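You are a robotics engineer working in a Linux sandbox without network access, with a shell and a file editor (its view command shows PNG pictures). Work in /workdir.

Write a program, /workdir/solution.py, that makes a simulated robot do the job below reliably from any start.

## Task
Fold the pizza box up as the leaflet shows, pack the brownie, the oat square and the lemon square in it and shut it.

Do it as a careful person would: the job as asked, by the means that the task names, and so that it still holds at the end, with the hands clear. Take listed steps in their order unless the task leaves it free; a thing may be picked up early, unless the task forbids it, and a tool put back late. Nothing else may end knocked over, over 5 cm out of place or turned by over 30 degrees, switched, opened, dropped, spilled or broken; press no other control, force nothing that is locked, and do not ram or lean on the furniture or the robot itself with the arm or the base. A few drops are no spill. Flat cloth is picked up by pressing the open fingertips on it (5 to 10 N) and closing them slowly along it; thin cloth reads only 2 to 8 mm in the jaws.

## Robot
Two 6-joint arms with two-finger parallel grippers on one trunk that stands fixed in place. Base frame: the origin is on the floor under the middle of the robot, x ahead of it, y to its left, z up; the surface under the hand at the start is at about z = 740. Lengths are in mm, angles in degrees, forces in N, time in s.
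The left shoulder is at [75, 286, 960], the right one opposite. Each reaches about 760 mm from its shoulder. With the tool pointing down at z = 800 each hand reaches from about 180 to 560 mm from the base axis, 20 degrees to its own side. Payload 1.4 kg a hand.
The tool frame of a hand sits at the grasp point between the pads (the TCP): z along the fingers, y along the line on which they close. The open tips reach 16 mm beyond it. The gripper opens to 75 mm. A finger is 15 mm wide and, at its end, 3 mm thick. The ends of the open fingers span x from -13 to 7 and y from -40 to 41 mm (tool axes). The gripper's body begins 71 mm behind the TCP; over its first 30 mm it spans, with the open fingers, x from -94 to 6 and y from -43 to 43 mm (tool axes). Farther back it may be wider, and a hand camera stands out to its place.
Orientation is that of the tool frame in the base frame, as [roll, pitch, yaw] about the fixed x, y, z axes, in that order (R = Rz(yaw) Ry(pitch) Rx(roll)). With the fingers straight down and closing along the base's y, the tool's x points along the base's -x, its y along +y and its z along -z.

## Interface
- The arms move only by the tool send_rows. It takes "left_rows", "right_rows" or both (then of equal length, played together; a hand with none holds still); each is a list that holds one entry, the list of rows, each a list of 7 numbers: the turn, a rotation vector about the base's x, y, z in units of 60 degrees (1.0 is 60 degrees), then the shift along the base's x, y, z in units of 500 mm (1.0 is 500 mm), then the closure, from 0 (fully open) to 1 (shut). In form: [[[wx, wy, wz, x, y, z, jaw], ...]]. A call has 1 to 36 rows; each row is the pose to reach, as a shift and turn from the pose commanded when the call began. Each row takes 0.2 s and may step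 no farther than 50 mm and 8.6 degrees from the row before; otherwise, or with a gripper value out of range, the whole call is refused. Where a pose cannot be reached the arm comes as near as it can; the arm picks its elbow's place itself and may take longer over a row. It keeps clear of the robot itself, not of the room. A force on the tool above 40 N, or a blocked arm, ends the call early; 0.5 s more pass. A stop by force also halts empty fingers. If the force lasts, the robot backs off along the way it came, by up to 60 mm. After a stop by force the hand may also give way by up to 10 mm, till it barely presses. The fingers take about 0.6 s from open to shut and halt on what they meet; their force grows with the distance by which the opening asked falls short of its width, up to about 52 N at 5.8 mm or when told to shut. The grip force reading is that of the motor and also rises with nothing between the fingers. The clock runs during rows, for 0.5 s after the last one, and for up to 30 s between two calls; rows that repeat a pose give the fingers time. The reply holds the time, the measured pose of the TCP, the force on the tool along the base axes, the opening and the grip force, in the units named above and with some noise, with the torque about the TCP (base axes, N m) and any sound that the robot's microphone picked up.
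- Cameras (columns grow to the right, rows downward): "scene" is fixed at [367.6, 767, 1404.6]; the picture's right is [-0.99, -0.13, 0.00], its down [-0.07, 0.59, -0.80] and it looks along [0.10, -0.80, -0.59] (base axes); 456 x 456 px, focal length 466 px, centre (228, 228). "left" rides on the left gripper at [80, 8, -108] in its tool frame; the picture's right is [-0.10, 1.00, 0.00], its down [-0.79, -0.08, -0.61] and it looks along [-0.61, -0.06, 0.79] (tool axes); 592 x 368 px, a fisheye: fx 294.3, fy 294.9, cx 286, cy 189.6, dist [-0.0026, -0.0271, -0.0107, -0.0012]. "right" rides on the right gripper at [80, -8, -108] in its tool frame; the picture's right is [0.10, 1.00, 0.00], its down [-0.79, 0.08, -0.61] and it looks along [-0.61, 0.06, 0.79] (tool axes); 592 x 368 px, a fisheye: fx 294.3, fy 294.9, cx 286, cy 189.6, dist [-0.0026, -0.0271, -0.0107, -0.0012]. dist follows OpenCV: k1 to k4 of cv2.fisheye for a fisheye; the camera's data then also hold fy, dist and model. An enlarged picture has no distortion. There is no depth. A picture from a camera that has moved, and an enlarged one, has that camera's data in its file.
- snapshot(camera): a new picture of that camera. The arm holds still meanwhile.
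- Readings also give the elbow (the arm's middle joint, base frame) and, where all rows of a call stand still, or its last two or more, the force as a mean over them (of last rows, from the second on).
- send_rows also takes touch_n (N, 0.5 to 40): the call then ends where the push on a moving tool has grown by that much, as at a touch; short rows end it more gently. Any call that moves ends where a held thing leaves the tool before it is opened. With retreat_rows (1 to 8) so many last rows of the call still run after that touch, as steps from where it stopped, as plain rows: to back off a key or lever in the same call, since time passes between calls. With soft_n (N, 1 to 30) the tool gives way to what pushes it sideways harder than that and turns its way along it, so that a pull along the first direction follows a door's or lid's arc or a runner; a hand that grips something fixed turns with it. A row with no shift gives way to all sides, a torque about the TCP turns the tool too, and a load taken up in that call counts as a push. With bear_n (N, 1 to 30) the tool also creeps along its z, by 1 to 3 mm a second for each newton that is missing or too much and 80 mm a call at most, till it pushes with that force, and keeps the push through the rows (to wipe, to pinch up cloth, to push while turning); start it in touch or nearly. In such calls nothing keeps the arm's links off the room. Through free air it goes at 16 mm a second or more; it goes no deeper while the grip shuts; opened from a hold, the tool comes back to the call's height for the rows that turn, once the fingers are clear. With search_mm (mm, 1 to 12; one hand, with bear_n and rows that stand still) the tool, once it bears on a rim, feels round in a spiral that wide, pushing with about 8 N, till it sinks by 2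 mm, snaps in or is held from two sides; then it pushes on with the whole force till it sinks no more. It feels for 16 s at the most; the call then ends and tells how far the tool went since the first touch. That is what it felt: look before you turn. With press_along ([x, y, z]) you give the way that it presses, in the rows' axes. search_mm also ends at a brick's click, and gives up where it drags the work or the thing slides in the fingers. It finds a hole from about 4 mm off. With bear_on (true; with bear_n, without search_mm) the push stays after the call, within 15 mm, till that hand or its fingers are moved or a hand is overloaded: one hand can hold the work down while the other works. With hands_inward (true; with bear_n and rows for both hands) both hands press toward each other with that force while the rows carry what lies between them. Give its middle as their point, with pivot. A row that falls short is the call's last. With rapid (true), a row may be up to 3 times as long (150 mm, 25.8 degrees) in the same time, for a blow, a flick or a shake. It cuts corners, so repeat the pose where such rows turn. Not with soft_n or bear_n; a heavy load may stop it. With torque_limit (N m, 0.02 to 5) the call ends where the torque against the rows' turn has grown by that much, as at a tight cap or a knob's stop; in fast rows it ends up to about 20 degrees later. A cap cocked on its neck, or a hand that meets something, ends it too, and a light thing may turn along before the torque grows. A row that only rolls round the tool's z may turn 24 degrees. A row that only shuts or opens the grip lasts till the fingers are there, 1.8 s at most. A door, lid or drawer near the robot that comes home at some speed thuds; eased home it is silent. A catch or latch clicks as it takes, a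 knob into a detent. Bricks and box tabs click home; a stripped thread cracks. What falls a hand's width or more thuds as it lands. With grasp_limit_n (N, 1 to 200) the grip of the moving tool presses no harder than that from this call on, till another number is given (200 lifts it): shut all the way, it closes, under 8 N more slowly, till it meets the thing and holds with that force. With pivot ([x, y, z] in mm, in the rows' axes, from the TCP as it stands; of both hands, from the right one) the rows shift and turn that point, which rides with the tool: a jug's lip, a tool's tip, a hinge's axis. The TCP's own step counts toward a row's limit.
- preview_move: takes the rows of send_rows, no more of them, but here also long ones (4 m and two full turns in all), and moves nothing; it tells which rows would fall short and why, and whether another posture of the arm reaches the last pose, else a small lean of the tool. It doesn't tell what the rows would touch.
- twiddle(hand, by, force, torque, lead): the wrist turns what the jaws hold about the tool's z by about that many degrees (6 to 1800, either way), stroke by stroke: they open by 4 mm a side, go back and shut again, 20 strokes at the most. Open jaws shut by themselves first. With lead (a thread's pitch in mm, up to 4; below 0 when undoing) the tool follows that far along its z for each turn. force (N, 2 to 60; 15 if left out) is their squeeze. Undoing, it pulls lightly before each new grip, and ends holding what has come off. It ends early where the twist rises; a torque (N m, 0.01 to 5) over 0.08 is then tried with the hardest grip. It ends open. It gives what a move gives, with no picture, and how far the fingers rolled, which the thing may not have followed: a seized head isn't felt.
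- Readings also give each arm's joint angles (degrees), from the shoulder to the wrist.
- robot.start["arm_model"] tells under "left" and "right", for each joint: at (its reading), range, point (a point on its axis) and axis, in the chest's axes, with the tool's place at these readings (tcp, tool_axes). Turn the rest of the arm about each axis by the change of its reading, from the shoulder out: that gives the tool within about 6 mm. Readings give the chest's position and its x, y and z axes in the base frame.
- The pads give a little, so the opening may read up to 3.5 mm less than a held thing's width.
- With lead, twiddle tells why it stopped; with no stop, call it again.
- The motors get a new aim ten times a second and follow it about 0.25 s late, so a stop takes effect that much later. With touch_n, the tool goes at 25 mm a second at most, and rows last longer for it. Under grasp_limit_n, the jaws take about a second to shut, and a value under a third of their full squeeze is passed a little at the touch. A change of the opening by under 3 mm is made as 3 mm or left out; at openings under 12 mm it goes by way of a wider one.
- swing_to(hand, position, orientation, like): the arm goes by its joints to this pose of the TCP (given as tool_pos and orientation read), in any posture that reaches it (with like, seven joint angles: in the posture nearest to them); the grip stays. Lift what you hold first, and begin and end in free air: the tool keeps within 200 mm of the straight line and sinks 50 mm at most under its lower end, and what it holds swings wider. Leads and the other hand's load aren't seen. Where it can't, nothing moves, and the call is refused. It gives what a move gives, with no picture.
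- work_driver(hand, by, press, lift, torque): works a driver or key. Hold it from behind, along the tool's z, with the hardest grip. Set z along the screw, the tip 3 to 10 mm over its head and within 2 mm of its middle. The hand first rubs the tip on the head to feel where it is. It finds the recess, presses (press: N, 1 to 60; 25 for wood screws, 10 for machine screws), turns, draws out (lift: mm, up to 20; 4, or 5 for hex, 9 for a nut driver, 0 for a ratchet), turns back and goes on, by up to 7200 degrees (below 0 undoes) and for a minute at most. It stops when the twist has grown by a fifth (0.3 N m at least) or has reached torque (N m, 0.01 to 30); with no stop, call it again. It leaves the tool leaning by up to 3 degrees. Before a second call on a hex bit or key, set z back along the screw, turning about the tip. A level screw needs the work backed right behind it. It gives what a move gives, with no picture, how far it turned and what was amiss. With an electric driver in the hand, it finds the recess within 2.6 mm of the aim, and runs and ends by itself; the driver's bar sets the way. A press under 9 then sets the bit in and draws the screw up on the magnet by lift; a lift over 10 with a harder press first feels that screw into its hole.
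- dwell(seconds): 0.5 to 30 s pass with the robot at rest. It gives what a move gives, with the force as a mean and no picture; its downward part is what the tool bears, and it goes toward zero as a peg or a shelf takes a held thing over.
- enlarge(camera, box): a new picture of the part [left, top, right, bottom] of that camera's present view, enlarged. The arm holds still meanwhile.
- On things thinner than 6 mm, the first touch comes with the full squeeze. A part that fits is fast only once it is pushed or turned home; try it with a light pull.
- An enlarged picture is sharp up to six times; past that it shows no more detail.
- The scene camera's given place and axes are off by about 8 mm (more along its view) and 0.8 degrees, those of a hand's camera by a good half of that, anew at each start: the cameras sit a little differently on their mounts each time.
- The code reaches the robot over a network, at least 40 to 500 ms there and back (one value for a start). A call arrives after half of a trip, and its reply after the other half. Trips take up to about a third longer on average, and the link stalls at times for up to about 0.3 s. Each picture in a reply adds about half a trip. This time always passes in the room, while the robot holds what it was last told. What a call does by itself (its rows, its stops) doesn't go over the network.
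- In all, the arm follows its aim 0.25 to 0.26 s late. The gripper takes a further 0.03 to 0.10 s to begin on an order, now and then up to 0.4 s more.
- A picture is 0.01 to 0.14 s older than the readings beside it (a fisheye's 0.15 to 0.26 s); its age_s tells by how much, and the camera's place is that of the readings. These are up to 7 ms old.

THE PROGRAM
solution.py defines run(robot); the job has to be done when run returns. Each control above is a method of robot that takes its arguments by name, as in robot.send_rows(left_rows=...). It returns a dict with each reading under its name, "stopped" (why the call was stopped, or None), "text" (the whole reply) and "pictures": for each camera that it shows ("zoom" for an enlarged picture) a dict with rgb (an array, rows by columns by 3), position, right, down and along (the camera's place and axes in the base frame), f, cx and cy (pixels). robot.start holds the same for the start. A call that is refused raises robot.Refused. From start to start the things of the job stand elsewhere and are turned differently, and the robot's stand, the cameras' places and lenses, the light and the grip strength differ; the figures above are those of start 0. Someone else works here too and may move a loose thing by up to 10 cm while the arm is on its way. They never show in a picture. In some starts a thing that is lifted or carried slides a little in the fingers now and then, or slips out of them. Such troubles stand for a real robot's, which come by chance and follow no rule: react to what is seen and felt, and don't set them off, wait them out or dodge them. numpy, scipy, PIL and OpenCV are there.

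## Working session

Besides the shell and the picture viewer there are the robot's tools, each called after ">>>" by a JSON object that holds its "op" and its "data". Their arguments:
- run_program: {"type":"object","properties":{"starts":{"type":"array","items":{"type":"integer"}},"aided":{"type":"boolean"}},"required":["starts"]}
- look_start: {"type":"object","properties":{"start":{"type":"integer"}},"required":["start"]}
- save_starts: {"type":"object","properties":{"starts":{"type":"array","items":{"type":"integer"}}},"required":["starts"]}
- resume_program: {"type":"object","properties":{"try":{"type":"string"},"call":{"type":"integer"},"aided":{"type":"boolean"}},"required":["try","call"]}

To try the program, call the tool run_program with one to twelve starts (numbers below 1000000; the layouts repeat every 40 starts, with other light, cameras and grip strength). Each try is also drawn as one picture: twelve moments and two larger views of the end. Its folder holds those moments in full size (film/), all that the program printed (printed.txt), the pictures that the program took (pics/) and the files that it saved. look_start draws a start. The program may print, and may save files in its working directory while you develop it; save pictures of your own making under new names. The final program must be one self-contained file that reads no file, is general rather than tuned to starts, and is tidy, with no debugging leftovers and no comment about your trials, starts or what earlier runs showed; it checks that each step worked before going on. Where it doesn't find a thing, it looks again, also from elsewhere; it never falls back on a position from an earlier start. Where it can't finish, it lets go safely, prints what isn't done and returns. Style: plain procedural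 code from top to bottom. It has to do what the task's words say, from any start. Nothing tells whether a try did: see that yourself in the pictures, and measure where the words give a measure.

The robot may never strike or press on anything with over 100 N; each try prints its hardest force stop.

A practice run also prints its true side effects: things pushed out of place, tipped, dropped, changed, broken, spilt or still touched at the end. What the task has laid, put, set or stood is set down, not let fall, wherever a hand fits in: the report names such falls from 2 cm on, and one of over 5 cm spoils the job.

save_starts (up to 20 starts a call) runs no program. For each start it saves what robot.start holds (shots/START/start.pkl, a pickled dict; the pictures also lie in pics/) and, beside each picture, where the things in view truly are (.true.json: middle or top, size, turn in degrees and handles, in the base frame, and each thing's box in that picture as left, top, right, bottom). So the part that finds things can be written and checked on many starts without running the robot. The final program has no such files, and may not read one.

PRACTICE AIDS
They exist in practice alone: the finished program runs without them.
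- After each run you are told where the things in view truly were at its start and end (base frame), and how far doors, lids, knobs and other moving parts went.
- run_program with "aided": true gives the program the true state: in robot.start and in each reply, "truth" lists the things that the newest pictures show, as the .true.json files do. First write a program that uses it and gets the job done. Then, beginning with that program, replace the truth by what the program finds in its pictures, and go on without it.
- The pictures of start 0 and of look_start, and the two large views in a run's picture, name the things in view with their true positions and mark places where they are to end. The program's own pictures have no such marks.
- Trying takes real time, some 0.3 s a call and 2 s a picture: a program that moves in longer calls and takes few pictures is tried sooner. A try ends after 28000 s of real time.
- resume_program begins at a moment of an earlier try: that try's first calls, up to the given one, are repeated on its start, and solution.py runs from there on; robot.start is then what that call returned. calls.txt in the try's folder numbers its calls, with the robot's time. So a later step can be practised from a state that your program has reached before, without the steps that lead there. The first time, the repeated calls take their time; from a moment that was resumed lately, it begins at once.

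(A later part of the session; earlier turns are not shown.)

```bash
cd /workdir; cat src/b_box.py
```

```text
# ---------------------------------------------------------------- the box

def mirrored(half):
    return half + [(-x, y) for x, y in half[::-1]]


def flipped(s, outline):
    return [(s * x, y) for x, y in outline]


# Each panel: its parent, a point of its crease, the way out from there and its outline, all as it lies flat.
PANELS = {'floor': (None, (0, 0), (0, 1), mirrored([(76.5, 81.6), (76.5, -81.6)])),
          'front wall': ('floor', (0, -81.6), (0, -1), mirrored([(76.3, -81.6), (76.3, -128.6)])),
          'wall top': ('front wall', (0, -128.6), (0, -1), mirrored([(72.4, -128.6), (72, -135.3)])),
          'inner wall': ('wall top', (0, -135.3), (0, -1), mirrored([(72, -135.3), (69.6, -178.4)])),
          'back wall': ('floor', (0, 81.6), (0, 1), mirrored([(75.5, 128.9), (75.5, 81.6)])),
          'lid': ('back wall', (0, 128.9), (0, 1), mirrored([(72, 280.4), (72, 128.9)])),
          'lid flap': ('lid', (0, 280.4), (0, 1), mirrored([(54.8, 318.5), (66.4, 280.4)]))}
LATCHED = {'front wall': 89.4, 'wall top': 84, 'inner wall': 96, 'left side': 89.5, 'right side': 89.5,
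           'left front ear': 90, 'right front ear': 90}  # the angles that the tabs in their slots fix
SIDE = {-1: 'left', 1: 'right'}
for s, name in SIDE.items():
    PANELS[name + ' side'] = ('floor', (76.5 * s, 0), (s, 0), flipped(
        s, [(76.5, 78.25), (121.9, 78.25), (121.9, -78.25), (76.5, -78.25)]))
    PANELS[name + ' front ear'] = (name + ' side', (0, -78.25), (0, -1), flipped(
        s, [(78.6, -78.25), (119.9, -78.25), (119.8, -117.2), (109.6, -136.9), (78.6, -136.9)]))
    PANELS[name + ' back ear'] = (name + ' side', (0, 78.25), (0, 1), flipped(
        s, [(78.7, 78.25), (78.7, 131.9), (110.5, 131.9), (120, 112.4), (120, 78.25)]))
    PANELS[name + ' lid wing'] = ('lid', (72 * s, 0), (s, 0), flipped(
        s, [(72, 273), (109.7, 258.1), (109.8, 176.7), (102.6, 162.3), (94.8, 150), (86.9, 141.1), (79, 135.9),
            (72, 134.2)]))


def panel_frames(angles):
    """Turn and shift that take each panel from flat to its place in the box frame."""
    frames = {}
    for name, (parent, crease, out, _) in PANELS.items():
        R0, t0 = frames[parent] if parent else (np.eye(3), np.zeros(3))
        crease, R = np.array([*crease, 1.5]), turn(np.array([out[1], -out[0], 0.0]), angles.get(name, 0))
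        frames[name] = (R0 @ R, t0 + R0 @ (crease - R @ crease))
    return frames


def spread(outline, step=8):
    """Points all over a panel."""
    P = np.array(outline, 'f4')
    grid = np.mgrid[P[:, 0].min():P[:, 0].max():step, P[:, 1].min():P[:, 1].max():step].reshape(2, -1).T
    points = [p for p in grid if cv2.pointPolygonTest(P, (float(p[0]), float(p[1])), False) > 0]
    for a, b in zip(P, np.roll(P, 1, 0)):
        points += list(np.linspace(a, b, int(norm(b - a) / step) + 2))
    return np.c_[points, np.full(len(points), 1.5)]


PANEL_POINTS = {name: spread(panel[3]) for name, panel in PANELS.items()}


def card_points(angles, skip=()):
    return np.vstack([PANEL_POINTS[name] @ R.T + t for name, (R, t) in panel_frames(angles).items() if name not in skip])


def placed(x, y, yaw):
    return np.array([x, y, TABLE]), turn(UP, yaw)


def yaw_of(R):
    return np.degrees(np.arctan2(R[1, 0], R[0, 0]))


def spot_of(place):
    return np.array([*place[0][:2], yaw_of(place[1])])


def to_box(p):
    return (p - S['place'][0]) @ S['place'][1]


def from_box(p):
    return np.asarray(p, float) @ S['place'][1].T + S['place'][0]


# ---------------------------------------------------------------- keeping clear

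# The arm as balls (x, y, z, radius): a finger and the gripper in the tool frame, the rest on its links.
FINGER = np.array([(0, 2, 8, 6), (-8, 5, -15, 13), (-15, 9, -44, 20), (-50, 10, -50, 15), (-82, 11, -56, 15)], float)
PALM = np.array([(-20, 22, -78, 24), (-68, 22, -78, 24), (-20, -22, -78, 24), (-68, -22, -78, 24), (-44, 0, -105, 32),
                 (-44, 0, -135, 32), (-44, 0, -166, 32), (92, 0, -120, 22), (20, 0, -118, 10), (55, 0, -119, 10)], float)
LIMBS = {3: np.array([(399, 0, 1319, 40), (399, 0, 1349, 44), (325, 0, 1284, 38), (362, 0, 1314, 38)], float),
         2: np.array([(x, 0, 1284, 35) for x in (275, 225, 175, 125, 80)], float),
         1: np.array([(80, 0, z, 40) for z in (1224, 1145, 1066)], float)}
RADII = np.vstack([FINGER, FINGER, PALM, *LIMBS.values()])[:, 3]
CELL, MAP_CORNER, MAP_SHAPE = 4.0, np.array([0, -700.0]), (250, 350)  # the map of the table


def balls(hand, q, w, errors=None):
    L = links(hand, q, errors)
    R, p = L[5][0] @ TOOL, L[5][0] @ TCP + L[5][1]
    finger = FINGER[:, :3] + np.asarray(w, float)[..., None, None] * [0, 0.5, 0] + 0 * p[..., None, :]
    tool = np.concatenate([finger, finger * [1, -1, 1], PALM[:, :3] + 0 * p[..., None, :]], -2)
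    limbs = [B[:, :3] @ inverse(L[i][0]) + L[i][1][..., None, :] for i, B in LIMBS.items()]
    return np.concatenate([tool @ inverse(R) + p[..., None, :]] + limbs, -2)


def aimed_balls(hand, Q, w, push=0):
    """The arm where the robot takes it to be sent."""
    return balls(hand, Q - misreading(hand, Q) + push, w, AS_READ)


def on_map(distances, P):
    cell = np.clip(((P[..., :2] - MAP_CORNER) / CELL + 0.5).astype(int), 0, np.array(MAP_SHAPE) - 1)
    return distances[cell[..., 0], cell[..., 1]]


def off_body(hand, B):
    """Least distance of the balls from the robot's chest and shoulder."""
    d = np.minimum(np.hypot(np.maximum(B[..., 0] - 161, 0), np.maximum(B[..., 2] - 857, 0)),
                   np.hypot(B[..., 0] - 60, B[..., 1] - 300 * SIGN[hand]) - 66)
    return (d - RADII)[..., :-6].min(-1) - S['margin']


def room(B):
    """Least distance of the balls from the table and the things on it."""
    d = B[..., 2] - TABLE - 3
    d[..., [0, 1, 5, 6]] = 999
    for distances, top in S['things']:
        d = np.minimum(d, np.hypot(on_map(distances, B), np.maximum(B[..., 2] - top, 0)))
    return (d - RADII).min(-1)


def off_card(B, angles=None, skip=()):
    """Least distance of the balls from the panels that stand up."""
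    P = card_points(angles or S['angles'], skip)
    P = np.vstack([from_box(P[P[:, 2] > 8]), np.zeros(3)])
    return (np.minimum(cKDTree(P).query(B, distance_upper_bound=120)[0], 120) - RADII).min(-1)


def apart(B, other):
    """Least distance of the balls from those of the other arm, in any of its poses."""
    A, C = B.reshape(-1, 3).astype('f4'), other.reshape(-1, 3).astype('f4')
    d = np.sqrt(np.maximum((A * A).sum(1)[:, None] + (C * C).sum(1) - 2 * A @ C.T, 0))
    d -= np.tile(RADII, len(C) // len(RADII)).astype('f4')
    return (d.min(1).reshape(B.shape[:-1]) - RADII).min(-1)


def arm_now(hand):
    """The arm where it is and where it is aimed."""
    return np.array([balls(hand, S[hand]['aim'], S[hand]['w']), balls(hand, S[hand]['sent'], S[hand]['w'], AS_READ)])


def reach(hand, way):
    """Joint angles, their margins and the balls along a way, and the balls where its forces aim the arm."""
    P, R = tool_poses(way)
    Q, margin = backward(hand, P, R)
    W = [k['w'] or 0 for k in way]
    push = overshoot(hand, Q, np.array([k['p'] for k in way]), np.array([k['F'] for k in way]))
    return Q, margin, balls(hand, Q, W), aimed_balls(hand, Q, W, push)


def between(points):
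    return np.vstack([np.linspace(a, b, int(np.degrees(abs(b - a).max()) / 3.5) + 2)[1:]
                      for a, b in zip(points[:-1], points[1:])])


def raised(hand, p, R, z):
    """Joint angles at the highest place up to z over a pose that the arm reaches."""
    Q, margin = backward(hand, p + np.linspace(0, max(z - p[2], 0), 9)[:, None] * UP, R + np.zeros((9, 1, 1)))
    return Q[max(np.cumprod(margin > 2).sum() - 1, 0)]


def travel(hand, target, wait=0):
    """Go to a waypoint in free air by a route that keeps clear of everything."""
    arm, dice = S[hand], np.random.default_rng(0)
    w = arm['w'] if target['w'] is None else target['w']
    start, end = forward(hand, arm['aim']), (target['p'] - target['R'] @ target['off'], target['R'])
    goal, margin = backward(hand, *end)
    if margin < -1:
        raise Setback('a pose is beyond the %s arm' % hand)
    other, best = arm_now(OTHER[hand]), (-np.inf, None)
    for attempt in range(160):
        heights = [0, 860, 900, 950][attempt] + np.zeros(2) if attempt < 4 else dice.uniform(800, 1000, 2)
        a, b = raised(hand, *start, heights[0]), raised(hand, *end, heights[1])
        middle = (a + b) / 2 + (attempt > 3) * dice.normal(0, [0.3, 0.35, 0.25, 0.3, 0.25, 0.2])
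        Q = between([arm['aim'], a, np.clip(middle, Q_LOW + 0.1, Q_HIGH - 0.1), b, goal])
        B = balls(hand, Q, max(w, arm['w']))
        tips = forward(hand, Q)[0][:, 2] - 14 - TABLE
        clear = np.min([room(B) * 2, off_body(hand, aimed_balls(hand, Q, 75)) * 2, off_card(B) * 1.5,
                        apart(B, other) - 5, tips], 0)
        score = clear.min() - min(clear[0], clear[-1], 30)
        if score > best[0]:
            best = (score, Q)
        if score > -3:
            break
    if best[0] < -20:
        raise Setback('no clear way for the %s arm' % hand)
    p, R = forward(hand, np.vstack([arm['aim'], best[1]]))
    cost = np.cumsum(np.maximum(norm(np.diff(p, axis=0)) / 38, np.degrees(norm(rotvec(R[1:] @ inverse(R[:-1])))) / 7.2))
    at = np.linspace(0, cost[-1], int(cost[-1]) + 2)[1:]
    Q = np.array([np.interp(at, np.r_[0, cost], np.r_[first, column]) for first, column in zip(arm['aim'], best[1].T)]).T
    arm['F'], arm['off'] = np.zeros(3), target['off']
    follow({hand: (Q, [w] * len(Q), 0)}, wait=wait)
    if arm['adrift']:
        swing_true(hand)


def park(hand):
    """Take a hand out of the way, to its own side of the box."""
    y = np.clip(SIGN[hand] * S['place'][0][1] + 310, 330, 560)
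    target = pose([250, y * SIGN[hand], 975], turn(UP, SIGN[hand] * (y - 300) / 6) @ DOWN, 75)
    if norm(fingertips(hand) - target['p']) > 60:
        travel(hand, target)


def lift_off(hand, height=70, w=None):
    """Stop pushing and go straight up."""
    p, R = forward(hand, S[hand]['aim'])
    top = forward(hand, raised(hand, p, R, p[2] + height))[0]
    move(hand, [pose(p + R @ TIP, R, w, n=3), pose(top + R @ TIP, R)])


def recover():
    """After a setback: let go and lift clear."""
    for hand in HANDS:
        for _ in range(3):
            try:
                if fingertips(hand)[2] < 880 or S[hand]['F'].any():
                    lift_off(hand, w=min(opening(hand) + 20, 75) if opening(hand) > 1 else 0)
                if S[hand]['adrift']:
                    swing_true(hand)
                break
            except (Setback, S['robot'].Refused):
                take_over(hand, opening(hand))


def attempt(action, *arguments):
    """Do something, and tell whether it went through without a setback."""
    try:
        action(*arguments)
        return True
    except (Setback, S['robot'].Refused) as setback:
        print('Setback:', setback)
        recover()
        return False


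def merit(hand, way, skip=None, angles=None):
    """How safely the arm goes a way on the box (under 0: not at all), and its balls on it, as reached and as aimed."""
    way = on_box(way)
    margin = backward(hand, *tool_poses(way))[1].min()
    if margin < 0:
        return 4 * margin - 20, None
    _, _, B, aimed = reach(hand, way)
    score = min(4 * margin, 2 * room(B).min(), 2 * off_body(hand, aimed).min())
    if skip is not None and score > 0:
        score = min(score, 3 * off_card(B, angles, skip).min())
    return score, np.stack([B, aimed], 1)


def best_of(plans):
    return max(plans, key=lambda plan: plan[0])
```

```bash
cd /workdir; head -c 29000 src/e_fold.py
```

```text
# ---------------------------------------------------------------- shifting the box and holding it down

def on_table(points):
    """How far behind the table's front edge these points of the box are."""
    return from_box(points)[..., 0].min() - S['edge']


def slide(places, low):
    """Poses in the box frame of a hand that slides the box through these places."""
    return [pose(to_box(c + R @ low['p']), S['place'][1].T @ R @ low['R'], low['w'], F=low['F']) for c, R in places]


def raised_sides():
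    return [s for s, name in SIDE.items() if S['angles'][name + ' side'] > 50]


def drag_grips():
    """Ways to take hold of the box, each with its drawback: by a side wall, or by pressing on it while it is flat."""
    grips = []
    for s, y, tilt, spin in product(raised_sides(), (0, -30, 30), (0, 15, -15, 30, -30), (90, 270)):
        angle = S['angles'][SIDE[s] + ' side']
        grips.append((abs(tilt) / 5 + abs(y) / 15, pose([s * (76.5 + 27 * cosd(angle)), y, 1.5 + 27 * sind(angle)],
                      turn(Y_AXIS, s * (90 - angle)) @ leaning(tilt, 0, spin), 0, F=-2 * UP)))
    return grips or [(abs(pitch) / 5 + abs(y - 70) / 15, pose([0, y, 3], turn(UP, spin) @ turn(Y_AXIS, pitch) @ DOWN, 66, F=-12 * UP))
                     for y, pitch, spin in product((20, 70, 170), (0, 20, -20), range(0, 360, 30))]


def drag(target):
    """Slide the box to a place, or part of the way there."""
    here = spot_of(S['place'])
    for part in (1, 0.5, 0.25):
        stops, plans = [placed(*(here + (target - here) * t)) for t in np.linspace(0, part, 4)], []
        for hand, (drawback, grip) in product(HANDS, drag_grips()):
            way = slide(stops, grip)
            above = [shifted(k, -55 * k['R'][:, 2], F=0 * UP, w=max(k['w'], 30)) for k in (way[0], way[-1])]
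            score = min(merit(hand, way + above)[0], on_table([k['p'] for k in way]) - 0.4 * grip['w'], 30)
            if score > 0:
                score = min(score, merit(hand, [above[0], way[0]], [SIDE[s] + ' side' for s in raised_sides()])[0])
            plans.append((score - drawback, hand, way, above))
        score, hand, way, above = best_of(plans)
        if score > 5:
            break
    if score < -5:
        raise Setback('the box cannot be dragged')
    first, last, wide = way[0], way[-1], above[0]['w']
    pull = np.zeros(3) if raised_sides() else 5 * (last['p'] - first['p']) / max(norm(last['p'] - first['p']), 8)
    park(OTHER[hand])
    approach(hand, above[0])
    work(hand, [shifted(first, -10 * first['R'][:, 2], F=0 * UP, w=wide), dict(first, F=0 * UP, w=wide), dict(first, n=5)],
         grasp_limit_n=200)
    if raised_sides() and not 1 < opening(hand) < 7:
        raise Setback('the side wall is not in the jaws')
    work(hand, [dict(k, F=k['F'] + pull) for k in way], step=10, swing=2)
    work(hand, [dict(last, n=2), dict(last, F=0 * UP, w=wide, n=4), above[1]])
    S['place'] = stops[-1]


def free_places(ideal):
    """Where the box is, and where it can be slid without touching anything, nearest to the ideal place first."""
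    here, P = spot_of(S['place']), card_points(S['angles'])[::4]
    turns = np.arange(-24, 25, 12) + ideal[2] if raised_sides() else here[2:]
    spots = np.array(list(product(np.arange(-60, 91, 15) + ideal[0], np.arange(-120, 121, 15) + ideal[1], turns)))
    spots = np.vstack([here, spots[np.abs(spots - here).max(1) > 8]])
    gaps = []
    for t in np.linspace(0, 1, 6):
        at = here + t * (spots - here)
        Q = P[:, :2] @ inverse(turn(UP, at[:, 2]))[:, :2, :2] + at[:, None, :2]
        gaps.append(np.min([Q[..., 0] - 136] + [on_map(distances, Q) + 99 * (TABLE + P[:, 2] > top + 8)
                                                for distances, top in S['things']], (0, 2)))
    free = (np.min(gaps, 0) >= min(gaps[0][0] - 2, 8)) & (gaps[-1] >= 14)
    free[0] = gaps[0][0] > 2 or not free.any()
    cost = norm((spots - ideal) * [1, 0.5, 2.2]) * (np.arange(len(spots)) > 0) - (np.arange(len(spots)) == 0)
    return spots[free][cost[free].argsort()]


def arrange(ideal, planner, *arguments):
    """Plan a step, after sliding the box to a place that suits it, if need be."""
    for enough in (13, 8, 6, 4, 2, None):
        place, plans = S['place'], []
        for spot in free_places(np.array(ideal, float))[:60] if enough else [spot_of(place)]:
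            S['place'] = placed(*spot)
            here = norm(spot - spot_of(place)) < 1
            plan = planner(*arguments)
            plans.append((plan[0] + 4 * here, here, spot, plan))
            if plan[0] > (enough or 0 if here else 17 - len(plans) / 5):
                break
        S['place'] = place
        _, here, spot, plan = best_of(plans)
        if plan[0] < (enough or 0) - 5 and len(plans) > 1:
            here, spot = False, plans[1][2]
        if here and plan[0] > -3:
            return plan[1:]
        if here:
            break
        attempt(drag, spot)
        look()
    raise Unfinished('the arms do not reach the box')


def holds(hand, spots, press, turns=LEANS):
    """Ways to press on the box with shut fingers at one of the spots: score, spot, turn and balls."""
    turns, spots = np.tile(turns, (len(spots), 1, 1)), np.repeat(spots, len(turns), 0)
    c, R = from_box(spots), S['place'][1] @ turns
    Q, margin = backward(hand, c - R @ TIP, R)
    usable = (margin > 6) & ((c[:, 0] > S['edge'] + 15) | (press == 0))
    spots, turns, c, Q, margin = (v[usable] for v in (spots, turns, c, Q, margin))
    B, aimed = balls(hand, Q, 0), aimed_balls(hand, Q, 0, overshoot(hand, Q, c, -press * UP))
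    score = np.min([(margin - 3) * 3, room(B) * 2, off_body(hand, aimed) * 2], 0)
    for lift in (0, 25, 50):
        score[score > 10] = np.minimum(score[score > 10], 3 * off_card(B[score > 10] + lift * UP))
    return [v[score > 10] for v in (score, spots, turns, B, aimed)]


def best_hold(options, other):
    """The hold that keeps best clear of the other arm."""
    score, spots, turns, B, aimed = options
    if other is None or not len(score):
        return -99, None
    gap = np.minimum(apart(B, other), apart(aimed, other)) - 15
    total = np.minimum(np.minimum(score, gap), 36) + 0.02 * (np.minimum(score, 60) + np.minimum(gap, 60))
    return total.max(), pose(spots[total.argmax()], turns[total.argmax()], 0)


def hold_down(hand, hold, press):
    park(OTHER[hand])
    approach(hand, shifted(hold, 65 * UP))
    work(hand, [shifted(hold, 10 * UP), hold, dict(hold, F=-press * UP)], grasp_limit_n=20)


def range_of(name, low, high):
    return [{name: angle} for angle in range(low, high + 1, 2)]


# ---------------------------------------------------------------- sides, wings and the lid's flap

# Each of them: the middle of its crease, its length, the least angle at which it is to rest and the fold that gives it.
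FLAPS = {'left side': ((-76.5, 0), 45.4, 81, 168), 'right side': ((76.5, 0), 45.4, 81, 168),
         'left lid wing': ((-72, 215), 37.8, 51, 115), 'right lid wing': ((72, 215), 37.8, 51, 115),
         'lid flap': ((0, 280.4), 38.1, 89, 173)}


def flap_grip(name, side, pitch, shift):
    """How a hand stands astride a flap: `side` tells which finger is the inner one."""
    inward = -np.array([*PANELS[name][2], 0.0])
    R = np.array([np.cross(inward * side, -UP), inward * side, -UP]).T @ turn(Y_AXIS, pitch)
    return dict(crease=np.array([*FLAPS[name][0], 1.5]) + shift * np.cross(UP, inward), inward=inward,
                length=FLAPS[name][1], side=side, R=R, heel=-4 * np.sign(pitch), tilts=(30, 45, 48, 57)[:3 + (name == 'lid flap')])


def astride(g, a, z, tilt, span, w, press=0, along=0, finger=1, n=0):
    """The inner fingertip (finger -1: the outer) a inside the crease and z over it; a tilt lifts the outer one."""
    return pose(g['crease'] + a * g['inward'] + z * UP, turn(np.cross(UP, g['inward']), tilt) @ g['R'], w,
                (g['heel'], finger * g['side'] * (span / 2 + 1), 14), along * g['inward'] - press * UP, n)


def ratchet(hand, g, start, slope):
    """With one finger on the crease, take the flap's edge on the other and tilt it up, a little more each time."""
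    L = g['length']
    wide = L + 13
    both = astride(g, 6 - wide / 2, 0, -3.4, wide, wide, 18, finger=0)
    approach(hand, astride(g, 7, 60, 6, wide, wide))
    work(hand, [astride(g, 7, 12, -3.4, wide, wide), dict(both, F=0 * UP, n=2), both], wait=1, grasp_limit_n=20)
    felt = rotvec(S['place'][1].T @ forward(hand, true_joints(hand))[1] @ both['R'].T) @ np.cross(UP, g['inward'])
    level = np.clip(np.degrees(felt), -4, 4) - slope
    work(hand, [astride(g, 7, 1.5, level, wide, wide, 17, 2, n=2), astride(g, 1 + 6 * (start > 30), 1.5, level, L, L - 1, 17, 1, n=4)], wait=1)
    for tilt in g['tilts'][sum(start > angle for angle in (12, 20, 30)):]:
        a = 3 if tilt < 50 else 8
        work(hand, [astride(g, a - 1, 1.5, level, L, 0, 17, 2)], wait=5, grasp_limit_n=10)
        span = opening(hand)
        work(hand, [astride(g, a, 1.5, tilt, span, 0, 17)], swing=5)
        slipped = opening(hand) < max(span - 9, 0.6 * L)
        work(hand, [astride(g, a, 1.5, tilt, wide, wide, 17, n=3)])
        if slipped or tilt == g['tilts'][-1]:
            break
        work(hand, [astride(g, 3 + 5 * (tilt > 46), 1.5, level, wide, wide, 17)])
    work(hand, [astride(g, a, 1.5, tilt - 10, wide, wide, 5), astride(g, 15, 10, 10, wide, wide),
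                astride(g, 25, 20, 2, 75, 75, n=3), astride(g, 25, 60, 2, 75, 75)])


def stroke_way(g, start, end, top=42, press=17):
    """Fold a raised flap over with the outer finger while the inner one holds the box down.

    The ways: lifting the flap's edge on the pad, folding it on once the edge can slide there, and going back.
    """
    L = g['length']
    a = min(68 - L * cosd(start), L + 11)

    def point(angle, r):
        return np.array([-r * cosd(angle) - 1.5 * sind(angle), r * sind(angle) - 1.5 * cosd(angle)])

    def polar(v):
        return norm(v), np.degrees(np.arctan2(v[1], -v[0]))

    last = min(end, 90 + top)
    (d0, e0), (d1, e1) = polar(point(start, L) - [a, 1.5]), polar(point(last, L) - [a, 1.5])
    first_depth, last_depth = d0 * sind(e0 - 2), max(8, d1 * sind(e1 - top))
    lift, fold = [astride(g, a, 55, 2, 75, 75), astride(g, a, 10, 2, 75, 75), astride(g, a, 1.5, 2, 75, 75, n=2),
                  astride(g, a, 1.5, 2, 75, 75, press)], []
    for t in np.linspace(0, 1, int((last - start) / 6) + 1):
        angle, depth = start + t * (last - start), first_depth + t * (last_depth - first_depth)
        d, e = polar(point(angle, L) - [a, 1.5])
        w, tilt = np.sqrt(d * d - depth * depth) - 1, min(top, e - np.degrees(np.arcsin(depth / d)))
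        (lift if angle - tilt < 64 else fold).append(astride(g, a, 1.5, tilt, w, w, press, 3))
    for i, angle in enumerate(np.linspace(last, end, int((end - last) / 4) + 1)[1:]):
        tip = point(angle, L - last_depth)
        d, e = polar(tip - [a, 3])
        w, tilt = d - 2, min(top, e)
        fold.append(astride(g, *tip, tilt, w, w, min(22, press + (angle - last) / 1.5), 7 * (180 - angle) / 45, -1, 1 if i else 3))
    back = [astride(g, a, 1.5, b, v, v, 12, n=1) for b, v in np.linspace([tilt, w], [top, 75], 7)]
    return lift, fold, ([astride(g, a, 1.5, tilt, w, w, 12)] + back[1:]
                        + [astride(g, a, 1.5, top, 75, 75), astride(g, a, 45, top - 10, 75, 75)])


def stroke(hand, g, start, end):
    lift, fold, back = stroke_way(g, start, end)
    approach(hand, lift[0])
    work(hand, lift[1:], swing=5, grasp_limit_n=11)
    work(hand, fold, wait=50 if end > 170 and len(g['tilts']) > 3 else 1, swing=3, grasp_limit_n=30)
    work(hand, back)


def plan_flap(name):
    plans, (L, _, end) = [(-99,)], FLAPS[name][1:]
    for pitch, shift, side in product((0, 12, -12, 24, -24), (0, -14, 14, -27, 27), (1, -1)):
        oddity = abs(pitch) / 3 + abs(shift) / 9
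        if 24 - oddity > best_of(plans)[0]:
            g = flap_grip(name, side, pitch, shift)
            lift, fold, back = stroke_way(g, 70, end)
            way = [astride(g, 7, 60, 6, L + 13, L + 13), astride(g, 7, 1.5, -5, L + 13, L + 13, 17),
                   astride(g, 3, 1.5, 48, L, L, 17)] + (lift + fold)[::-4] + back[-3::2]
            for hand in HANDS:
                score = min(merit(hand, way, descendants([name]))[0], on_table([k['p'] for k in way]) - 15, 24)
                plans.append((score - oddity, hand, g))
    return best_of(plans)


def fold_flap(name, ideal):
    """Fold a flap beyond its angle, in stages, until it springs back to that angle."""
    (least, end), slopes = FLAPS[name][2:], [3.8, 3.2, 4.6, 5.5]
    for _ in range(14):
        hand, g = arrange(ideal, plan_flap, name)
        start = S['angles'][name]
        park(OTHER[hand])
        if start < (41 if len(g['tilts']) > 3 else 30):
            attempt(ratchet, hand, g, start, slopes[0])
            slopes = slopes[1:] + slopes[:1]
        elif start < 66 and end > 140:
            attempt(stroke, hand, g, start, 115 if start < 50 else 140)
        elif attempt(stroke, hand, g, start, end):
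            end = min(end + 3, 177)
        look([range_of(name, -4, 110)], slant=25 * (start < 30))
        if S['angles'][name] > least:
            return
    raise Unfinished('the %s does not stay folded' % name)


# ---------------------------------------------------------------- the ears

def ear_name(sx, sy):
    return SIDE[sx] + (' front ear' if sy < 0 else ' back ear')


def push_way(sx, spin, slant, z=22):
    """Push a front ear most of the way round with the flat of the shut fingers; and the way back."""
    lean, start = cosd(S['angles'][SIDE[sx] + ' side']), min(S['angles'][ear_name(sx, -1)], 0) - 22

    def at(e, up=0, push=1):
        out, ahead = np.array([-sx * sind(e), -cosd(e), 0]), np.array([-sx * cosd(e), sind(e), 0])
        across = sind(spin + e)
        girth = max((20 - slant / 2) * across, -(7 + slant / 3) * across) + 5 * abs(cosd(spin + e)) + 1.5
        hinge = np.array([sx * (76.5 + 30 * lean), -78.25, z + (2.5 + 42 * lean) * max(sind(e), 0) + up])
        return pose(hinge + np.interp(e, [70, 100], [40, 48]) * out - girth * ahead, leaning(0, sx * slant, 90 + sx * spin), 0,
                    F=push * np.interp(e, [0, 50], [0, 2.2]) * ahead)

    return [at(start, 45), at(start)] + [at(e) for e in np.arange(114, start, -9)[::-1]] + [
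        at(90, 0, 0), at(65, 0, 0), at(38, 0, 0), at(38, 45, 0)]


def ear_way(sx, sy, start, pitch, end, z=22):
    """Sweep an ear round with the inner finger and pinch it against its side wall; and how to let it go."""
    depth = 43 - z
    edge = 7 + depth * np.tan(np.radians(max(pitch, 0))) if sy > 0 else 6 + (depth - 2) * np.tan(np.radians(41 - pitch))

    def at(e, up=0):
        lean = cosd(S['angles'][SIDE[sx] + ' side']) * np.interp(e, [98, 124], [1, -0.2])
        r, wall = np.interp(e, [20, 70, 110, 150], [43, 37, 37, 43]), 76.5 + 30 * lean
        inner = wall - r * sind(e) + 1.5 * cosd(e) + 5 * np.clip(3 * cosd(e), 0, 1)
        w = max(wall + 1.5 + np.interp(e, [98, 124], [18, 0]) - inner, 13)
        push = np.interp(e, [start + 16, start + 50, 110, 135], [0, 2, 2.5, 0]) * np.array([-sx * cosd(e), -sy * sind(e), 0])
        y = 78.25 + r * cosd(e) + 1.5 * sind(e) + edge
        return pose([sx * (inner + w / 2), sy * y, z + (2.5 + r * lean) * max(sind(e), 0) + up],
                    leaning(pitch, sx * np.interp(e, [25, 75], [12, 0]), 90), w, F=push)

    start = min(start - 16 - 8 * (start < 16), 55)
    sweep = [at(start, 45), at(start)] + [at(e) for e in np.arange(end, start, -8)[::-1]]
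    outer, side = sweep[-1]['p'] + [6.5 * sx, 0, 0], np.sign(sx * sweep[-1]['R'][0, 1])
    return sweep, [pose(outer + [sx * out, 0, up], leaning(pitch, sx * (w - 13) / 5, 90), w, (0, side * w / 2, 14), n=n)
                   for w, out, up, n in [(w, 0, 0, 1) for w in range(20, 64, 7)] + [(68, 2, 0, 2), (68, 2, 45, 0)]]


def plan_ear(sx, sy):
    spots = [(-sx * x, -sy * y, 3) for x, y in product((0, 25, 45), (45, 68) if sy < 0 else (45, 108))]
    start, plans = S['angles'][ear_name(sx, sy)], [(-99,)]
    pushes = [(push_way(sx, spin, slant), (90 - spin) / 8 + (20 - slant) / 2)
              for spin, slant in product((90, 70, 50), (0, 10, 20))] if sy < 0 and start < 40 else []
    for hand in HANDS:
        own = [(*merit(hand, sweep[::2] + release[-2:]), pitch) for pitch in (0, 12, 24)
               for sweep, release in [ear_way(sx, sy, 45 if pushes else start, pitch, 166)]]
        if best_of(own)[0] > max(best_of(plans)[0], 0):
            options, first = holds(OTHER[hand], spots, 22), [(99, [], [])]
            if pushes:
                first = [(min(score, 36) - oddity, B, way) for way, oddity in pushes for score, B in [merit(hand, way[::3])]]
            ease, before, push = best_of(first)
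            for score, B, pitch in own:
                if min(ease, score) > 0:
                    clear, hold = best_hold(options, np.array([*before, *B]))
                    plans.append((min(min(score, 36) - (pitch / 10 if sy > 0 else (24 - pitch) / 6), clear, ease),
                                  hand, push, pitch, hold))
    return best_of(plans)


def sweep_ear(sx, sy, end, hand, push, pitch, hold):
    hold_down(OTHER[hand], hold, 22)
    sweep, release = ear_way(sx, sy, 45 if push else S['angles'][ear_name(sx, sy)], pitch, end)
    approach(hand, (push + sweep)[0])
    if push:
        work(hand, push[1:-4])
        work(hand, push[-4:])
    work(hand, sweep[not push:-5], grasp_limit_n=200)
    work(hand, sweep[-5:], wait=1)
    work(hand, release)
    park(hand)
    lift_off(OTHER[hand])


def fold_ear(sx, sy, ideal):
    name = ear_name(sx, sy)
    for end in (166, 168, 170, 172, 172):
        attempt(sweep_ear, sx, sy, end, *arrange(ideal, plan_ear, sx, sy))
        look([range_of(name, -20, 110), range_of(SIDE[sx] + ' side', 60, 94), range_of(name, -20, 110)])
        if S['angles'][name] > 82:
            return
    raise Unfinished('the %s does not stay folded' % name)


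# ---------------------------------------------------------------- the front wall

FRONT = [{'front wall': a, 'wall top': 0.42 * b, 'inner wall': 0.58 * b}
         for a in range(0, 77, 4) for b in range(0, 131, 10) if b < 3 * a + 5]
FRONT.append({name: LATCHED[name] for name in FRONT[0]})


def tip_way(sx, lean, cam, angle=45):
    """Clamp a side wall, tip the tray onto its front strip, so that the table bends that, and set it down."""
    R = leaning(-lean, 0, 90 * cam)
    grip, hinge = np.array([78 * sx, -15, 20]), np.array([0, -81.6, 0])

    def at(a, press):
        return pose(hinge + turn(X_AXIS, a) @ (grip - hinge), turn(X_AXIS, a) @ R, 0, F=-press * UP)

    up = [at(a, 4) for a in np.linspace(0, angle, 7)[1:]]
    return ([pose(grip + 65 * UP, R, 45), pose(grip, R, 45), pose(grip, R, 0, n=5)], up,
            up[-2::-1] + [at(0, 0), pose(grip, R, 35, n=3), pose(grip + 65 * UP, R, 35)])


def plan_tip():
    plans = []
    for hand, sx, lean, cam in product(HANDS, SIDE, (5, 12, 18), (1, -1)):
        ways = tip_way(sx, lean, cam)
        score = min(merit(hand, ways[0] + ways[1])[0], on_table([0, -115, 0]), 30)
        plans.append((score - abs(lean - 15) / 5 - 4 * (cam < 0), hand, ways))
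    return best_of(plans)


def tip_tray(hand, ways):
    park(OTHER[hand])
    approach(hand, ways[0][0])
    work(hand, ways[0][1:], grasp_limit_n=200)
    if not 1 < opening(hand) < 6:
        raise Setback('the side wall is not in the jaws')
    work(hand, ways[1], swing=4)
    work(hand, ways[2], swing=4)


def strip_point(front, top, r):
    """(y, z) on the outer face of the inner wall, r from its crease, with the front wall and the top folded so far."""
    def along(a):
        return np.array([-cosd(a), sind(a)])

    return [-81.6, 1.5] + 47 * along(front) + 6.7 * along(front + top / 2) + r * along(front + top) + 1.5 * along(front + top - 90)


def roll_way(pitch, x, tilt):
    """For the right hand: raise the front strip, push it up and over the ears, and fold the inner wall down."""
    R, front = leaning(0, pitch), S['angles']['front wall']
    top = S['angles']['wall top'] + S['angles']['inner wall']

    def at(y, z, w, finger, F=(0, 0), n=0, tilt=0):
        return pose([x, y, z], turn(X_AXIS, tilt) @ R, w, (4, -finger * w / 2, 14), (0, *F), n)

    def against(a, b):
        return strip_point(a, b, 46) - [0, 14] if a + b < 90 else strip_point(a, b, 32)

    rise = []
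    if front < 32:
        y, z = against(front, top)
        rise = [at(y - 12, z + 55, 70, -1), at(y - 12, max(z, 4), 70, -1), at(y, max(z, 4), 70, -1, (2.5, 0))]
        for a in np.linspace(front, 86, 9)[1:]:
            rise.append(at(*against(a, top + 0.35 * (a - front)), np.interp(a, [25, 60], [70, 45]), -1,
                           (np.interp(a, [20, 90], [3, 3.5]), np.interp(a, [20, 70], [1.5, 0]))))
        rise += [at(*against(65, 18), 45, -1), at(*against(42, 6), 45, -1), at(*against(42, 6) + [0, 55], 45, -1)]
        front, top = 42, 6
    if front + top < 128:
        last = max(top, 34)
        over = [at(*against(front, top) + [-14, 55], 4, 1, n=4), at(*against(front, top) + [-14, 0], 4, 1)]
        over += [at(*against(front + t * (89 - front), top + t * (last - top)) - [5, 0], w, 1, (f, 0))
                 for t, w, f in ((0.27, 8, 1), (0.54, 24, 2), (0.79, 40, 2.5), (1, 56, 3))]
        over += [at(*strip_point(88, b, 32) - [4 * cosd(b), 0], 62, 1, np.array([cosd(b), -sind(b)]) * (2.5 + b / 18))
                 for b in np.linspace(last, 98, 6)[1:]]
    else:
        y, z = strip_point(front, 0, -13)
        over = [at(y - 14, z + 70, 70, -1, tilt=tilt), at(y - 14, z, 70, -1, tilt=tilt)]
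        over += [at(*strip_point(a, 0, -13), 66, -1, ((a - front) / 7, 0), tilt=tilt) for a in np.linspace(front, 88, 4)]
        over += [at(-84, 42, 46, -1, (5, 0), tilt=tilt - 5), at(-84, 42, 46, -1, (4, 0), tilt=14)]
    down = [at(*strip_point(90, b, 32), min(w, over[-1]['w']), 1, (-g, -f), 2) for b, w, g, f in
            ((110, 62, 2, 8), (124, 56, 3, 8), (136, 42, 2, 8), (148, 30, 0, 7), (160, 21, 0, 5), (172, 14, 0, 4), (180, 8, 0, 3))]
    return rise, over, down


def plan_roll():
    plans = [(-99,)]
    for s, hand in SIDE.items():
        own = []
        for pitch, x, tilt in product((10, 22, 35), (10, 35), (35, 24) if sum(map(S['angles'].get, FRONT[0])) >= 128 else [35]):
            ways = [sided(s, way) for way in roll_way(pitch, x, tilt)]
            own.append((*merit(hand, sum(ways, [])), ways, (35 - pitch) / 10 + (35 - x) / 20 + (35 - tilt) / 3))
        if best_of(own)[0] > best_of(plans)[0]:
            floor = holds(OTHER[hand], [(x * s, y, 3) for x in (-35, -20, 0, 20) for y in (10, 30, 50)], 20)
            wall = holds(OTHER[hand], [(-48 * s, -75.5, 66)], 30, LEANS[(abs(LEANS[:, 0, 1]) > 0.8) & (LEANS[:, 2, 2] < -0.85)])
            for score, B, ways, oddity in own:
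                if score > 0:
                    (clear, hold), (free, seat) = best_hold(floor, B[-18::2]), best_hold(wall, B[-1:])
                    plans.append((min(score, clear, free + 4, 30) - oddity, hand, ways, hold, seat))
    return best_of(plans)


def roll_over(hand, ways, hold, seat):
    """Roll the inner wall over the ears, pinch the double wall and press it down till its tabs click home."""
    holder, (rise, over, down) = OTHER[hand], ways
    hold_down(holder, hold, 20)
    approach(hand, (rise + over)[0])
    work(hand, (rise + over)[1:], grasp_limit_n=200)
    work(hand, down)
    work(hand, [dict(down[-1], w=0, n=6)], grasp_limit_n=8)
    lift_off(holder)
    if not 7 < opening(hand) < 14:
        raise Setback('the inner wall is not down')
    travel(holder, on_box([shifted(seat, 30 * UP)])[0])
    seat = shifted(seat, -14 * UP)
    with suppress(Setback):
        work(holder, [seat] + [dict(seat, F=-press * UP, n=3) for press in (8, 15, 21, 27)], wait=3)
    lift_off(holder, 50)
    park(holder)
    lift_off(hand, w=35)


def fold_front(ideal):
    clicks, seated = S['clicks'], 0
    for _ in range(7):
        if S['angles']['front wall'] < 9:
            attempt(tip_tray, *arrange(ideal, plan_tip))
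        else:
            seated += attempt(roll_over, *arrange(ideal, plan_roll))
        if S['clicks'] >= clicks + 2:
            S['angles'].update(LATCHED)
            return look()
        look([FRONT], slant=25)
        if seated > 1 and S['angles']['inner wall'] == LATCHED['inner wall']:
            return
    raise Unfinished('the front wall does not lock')
```

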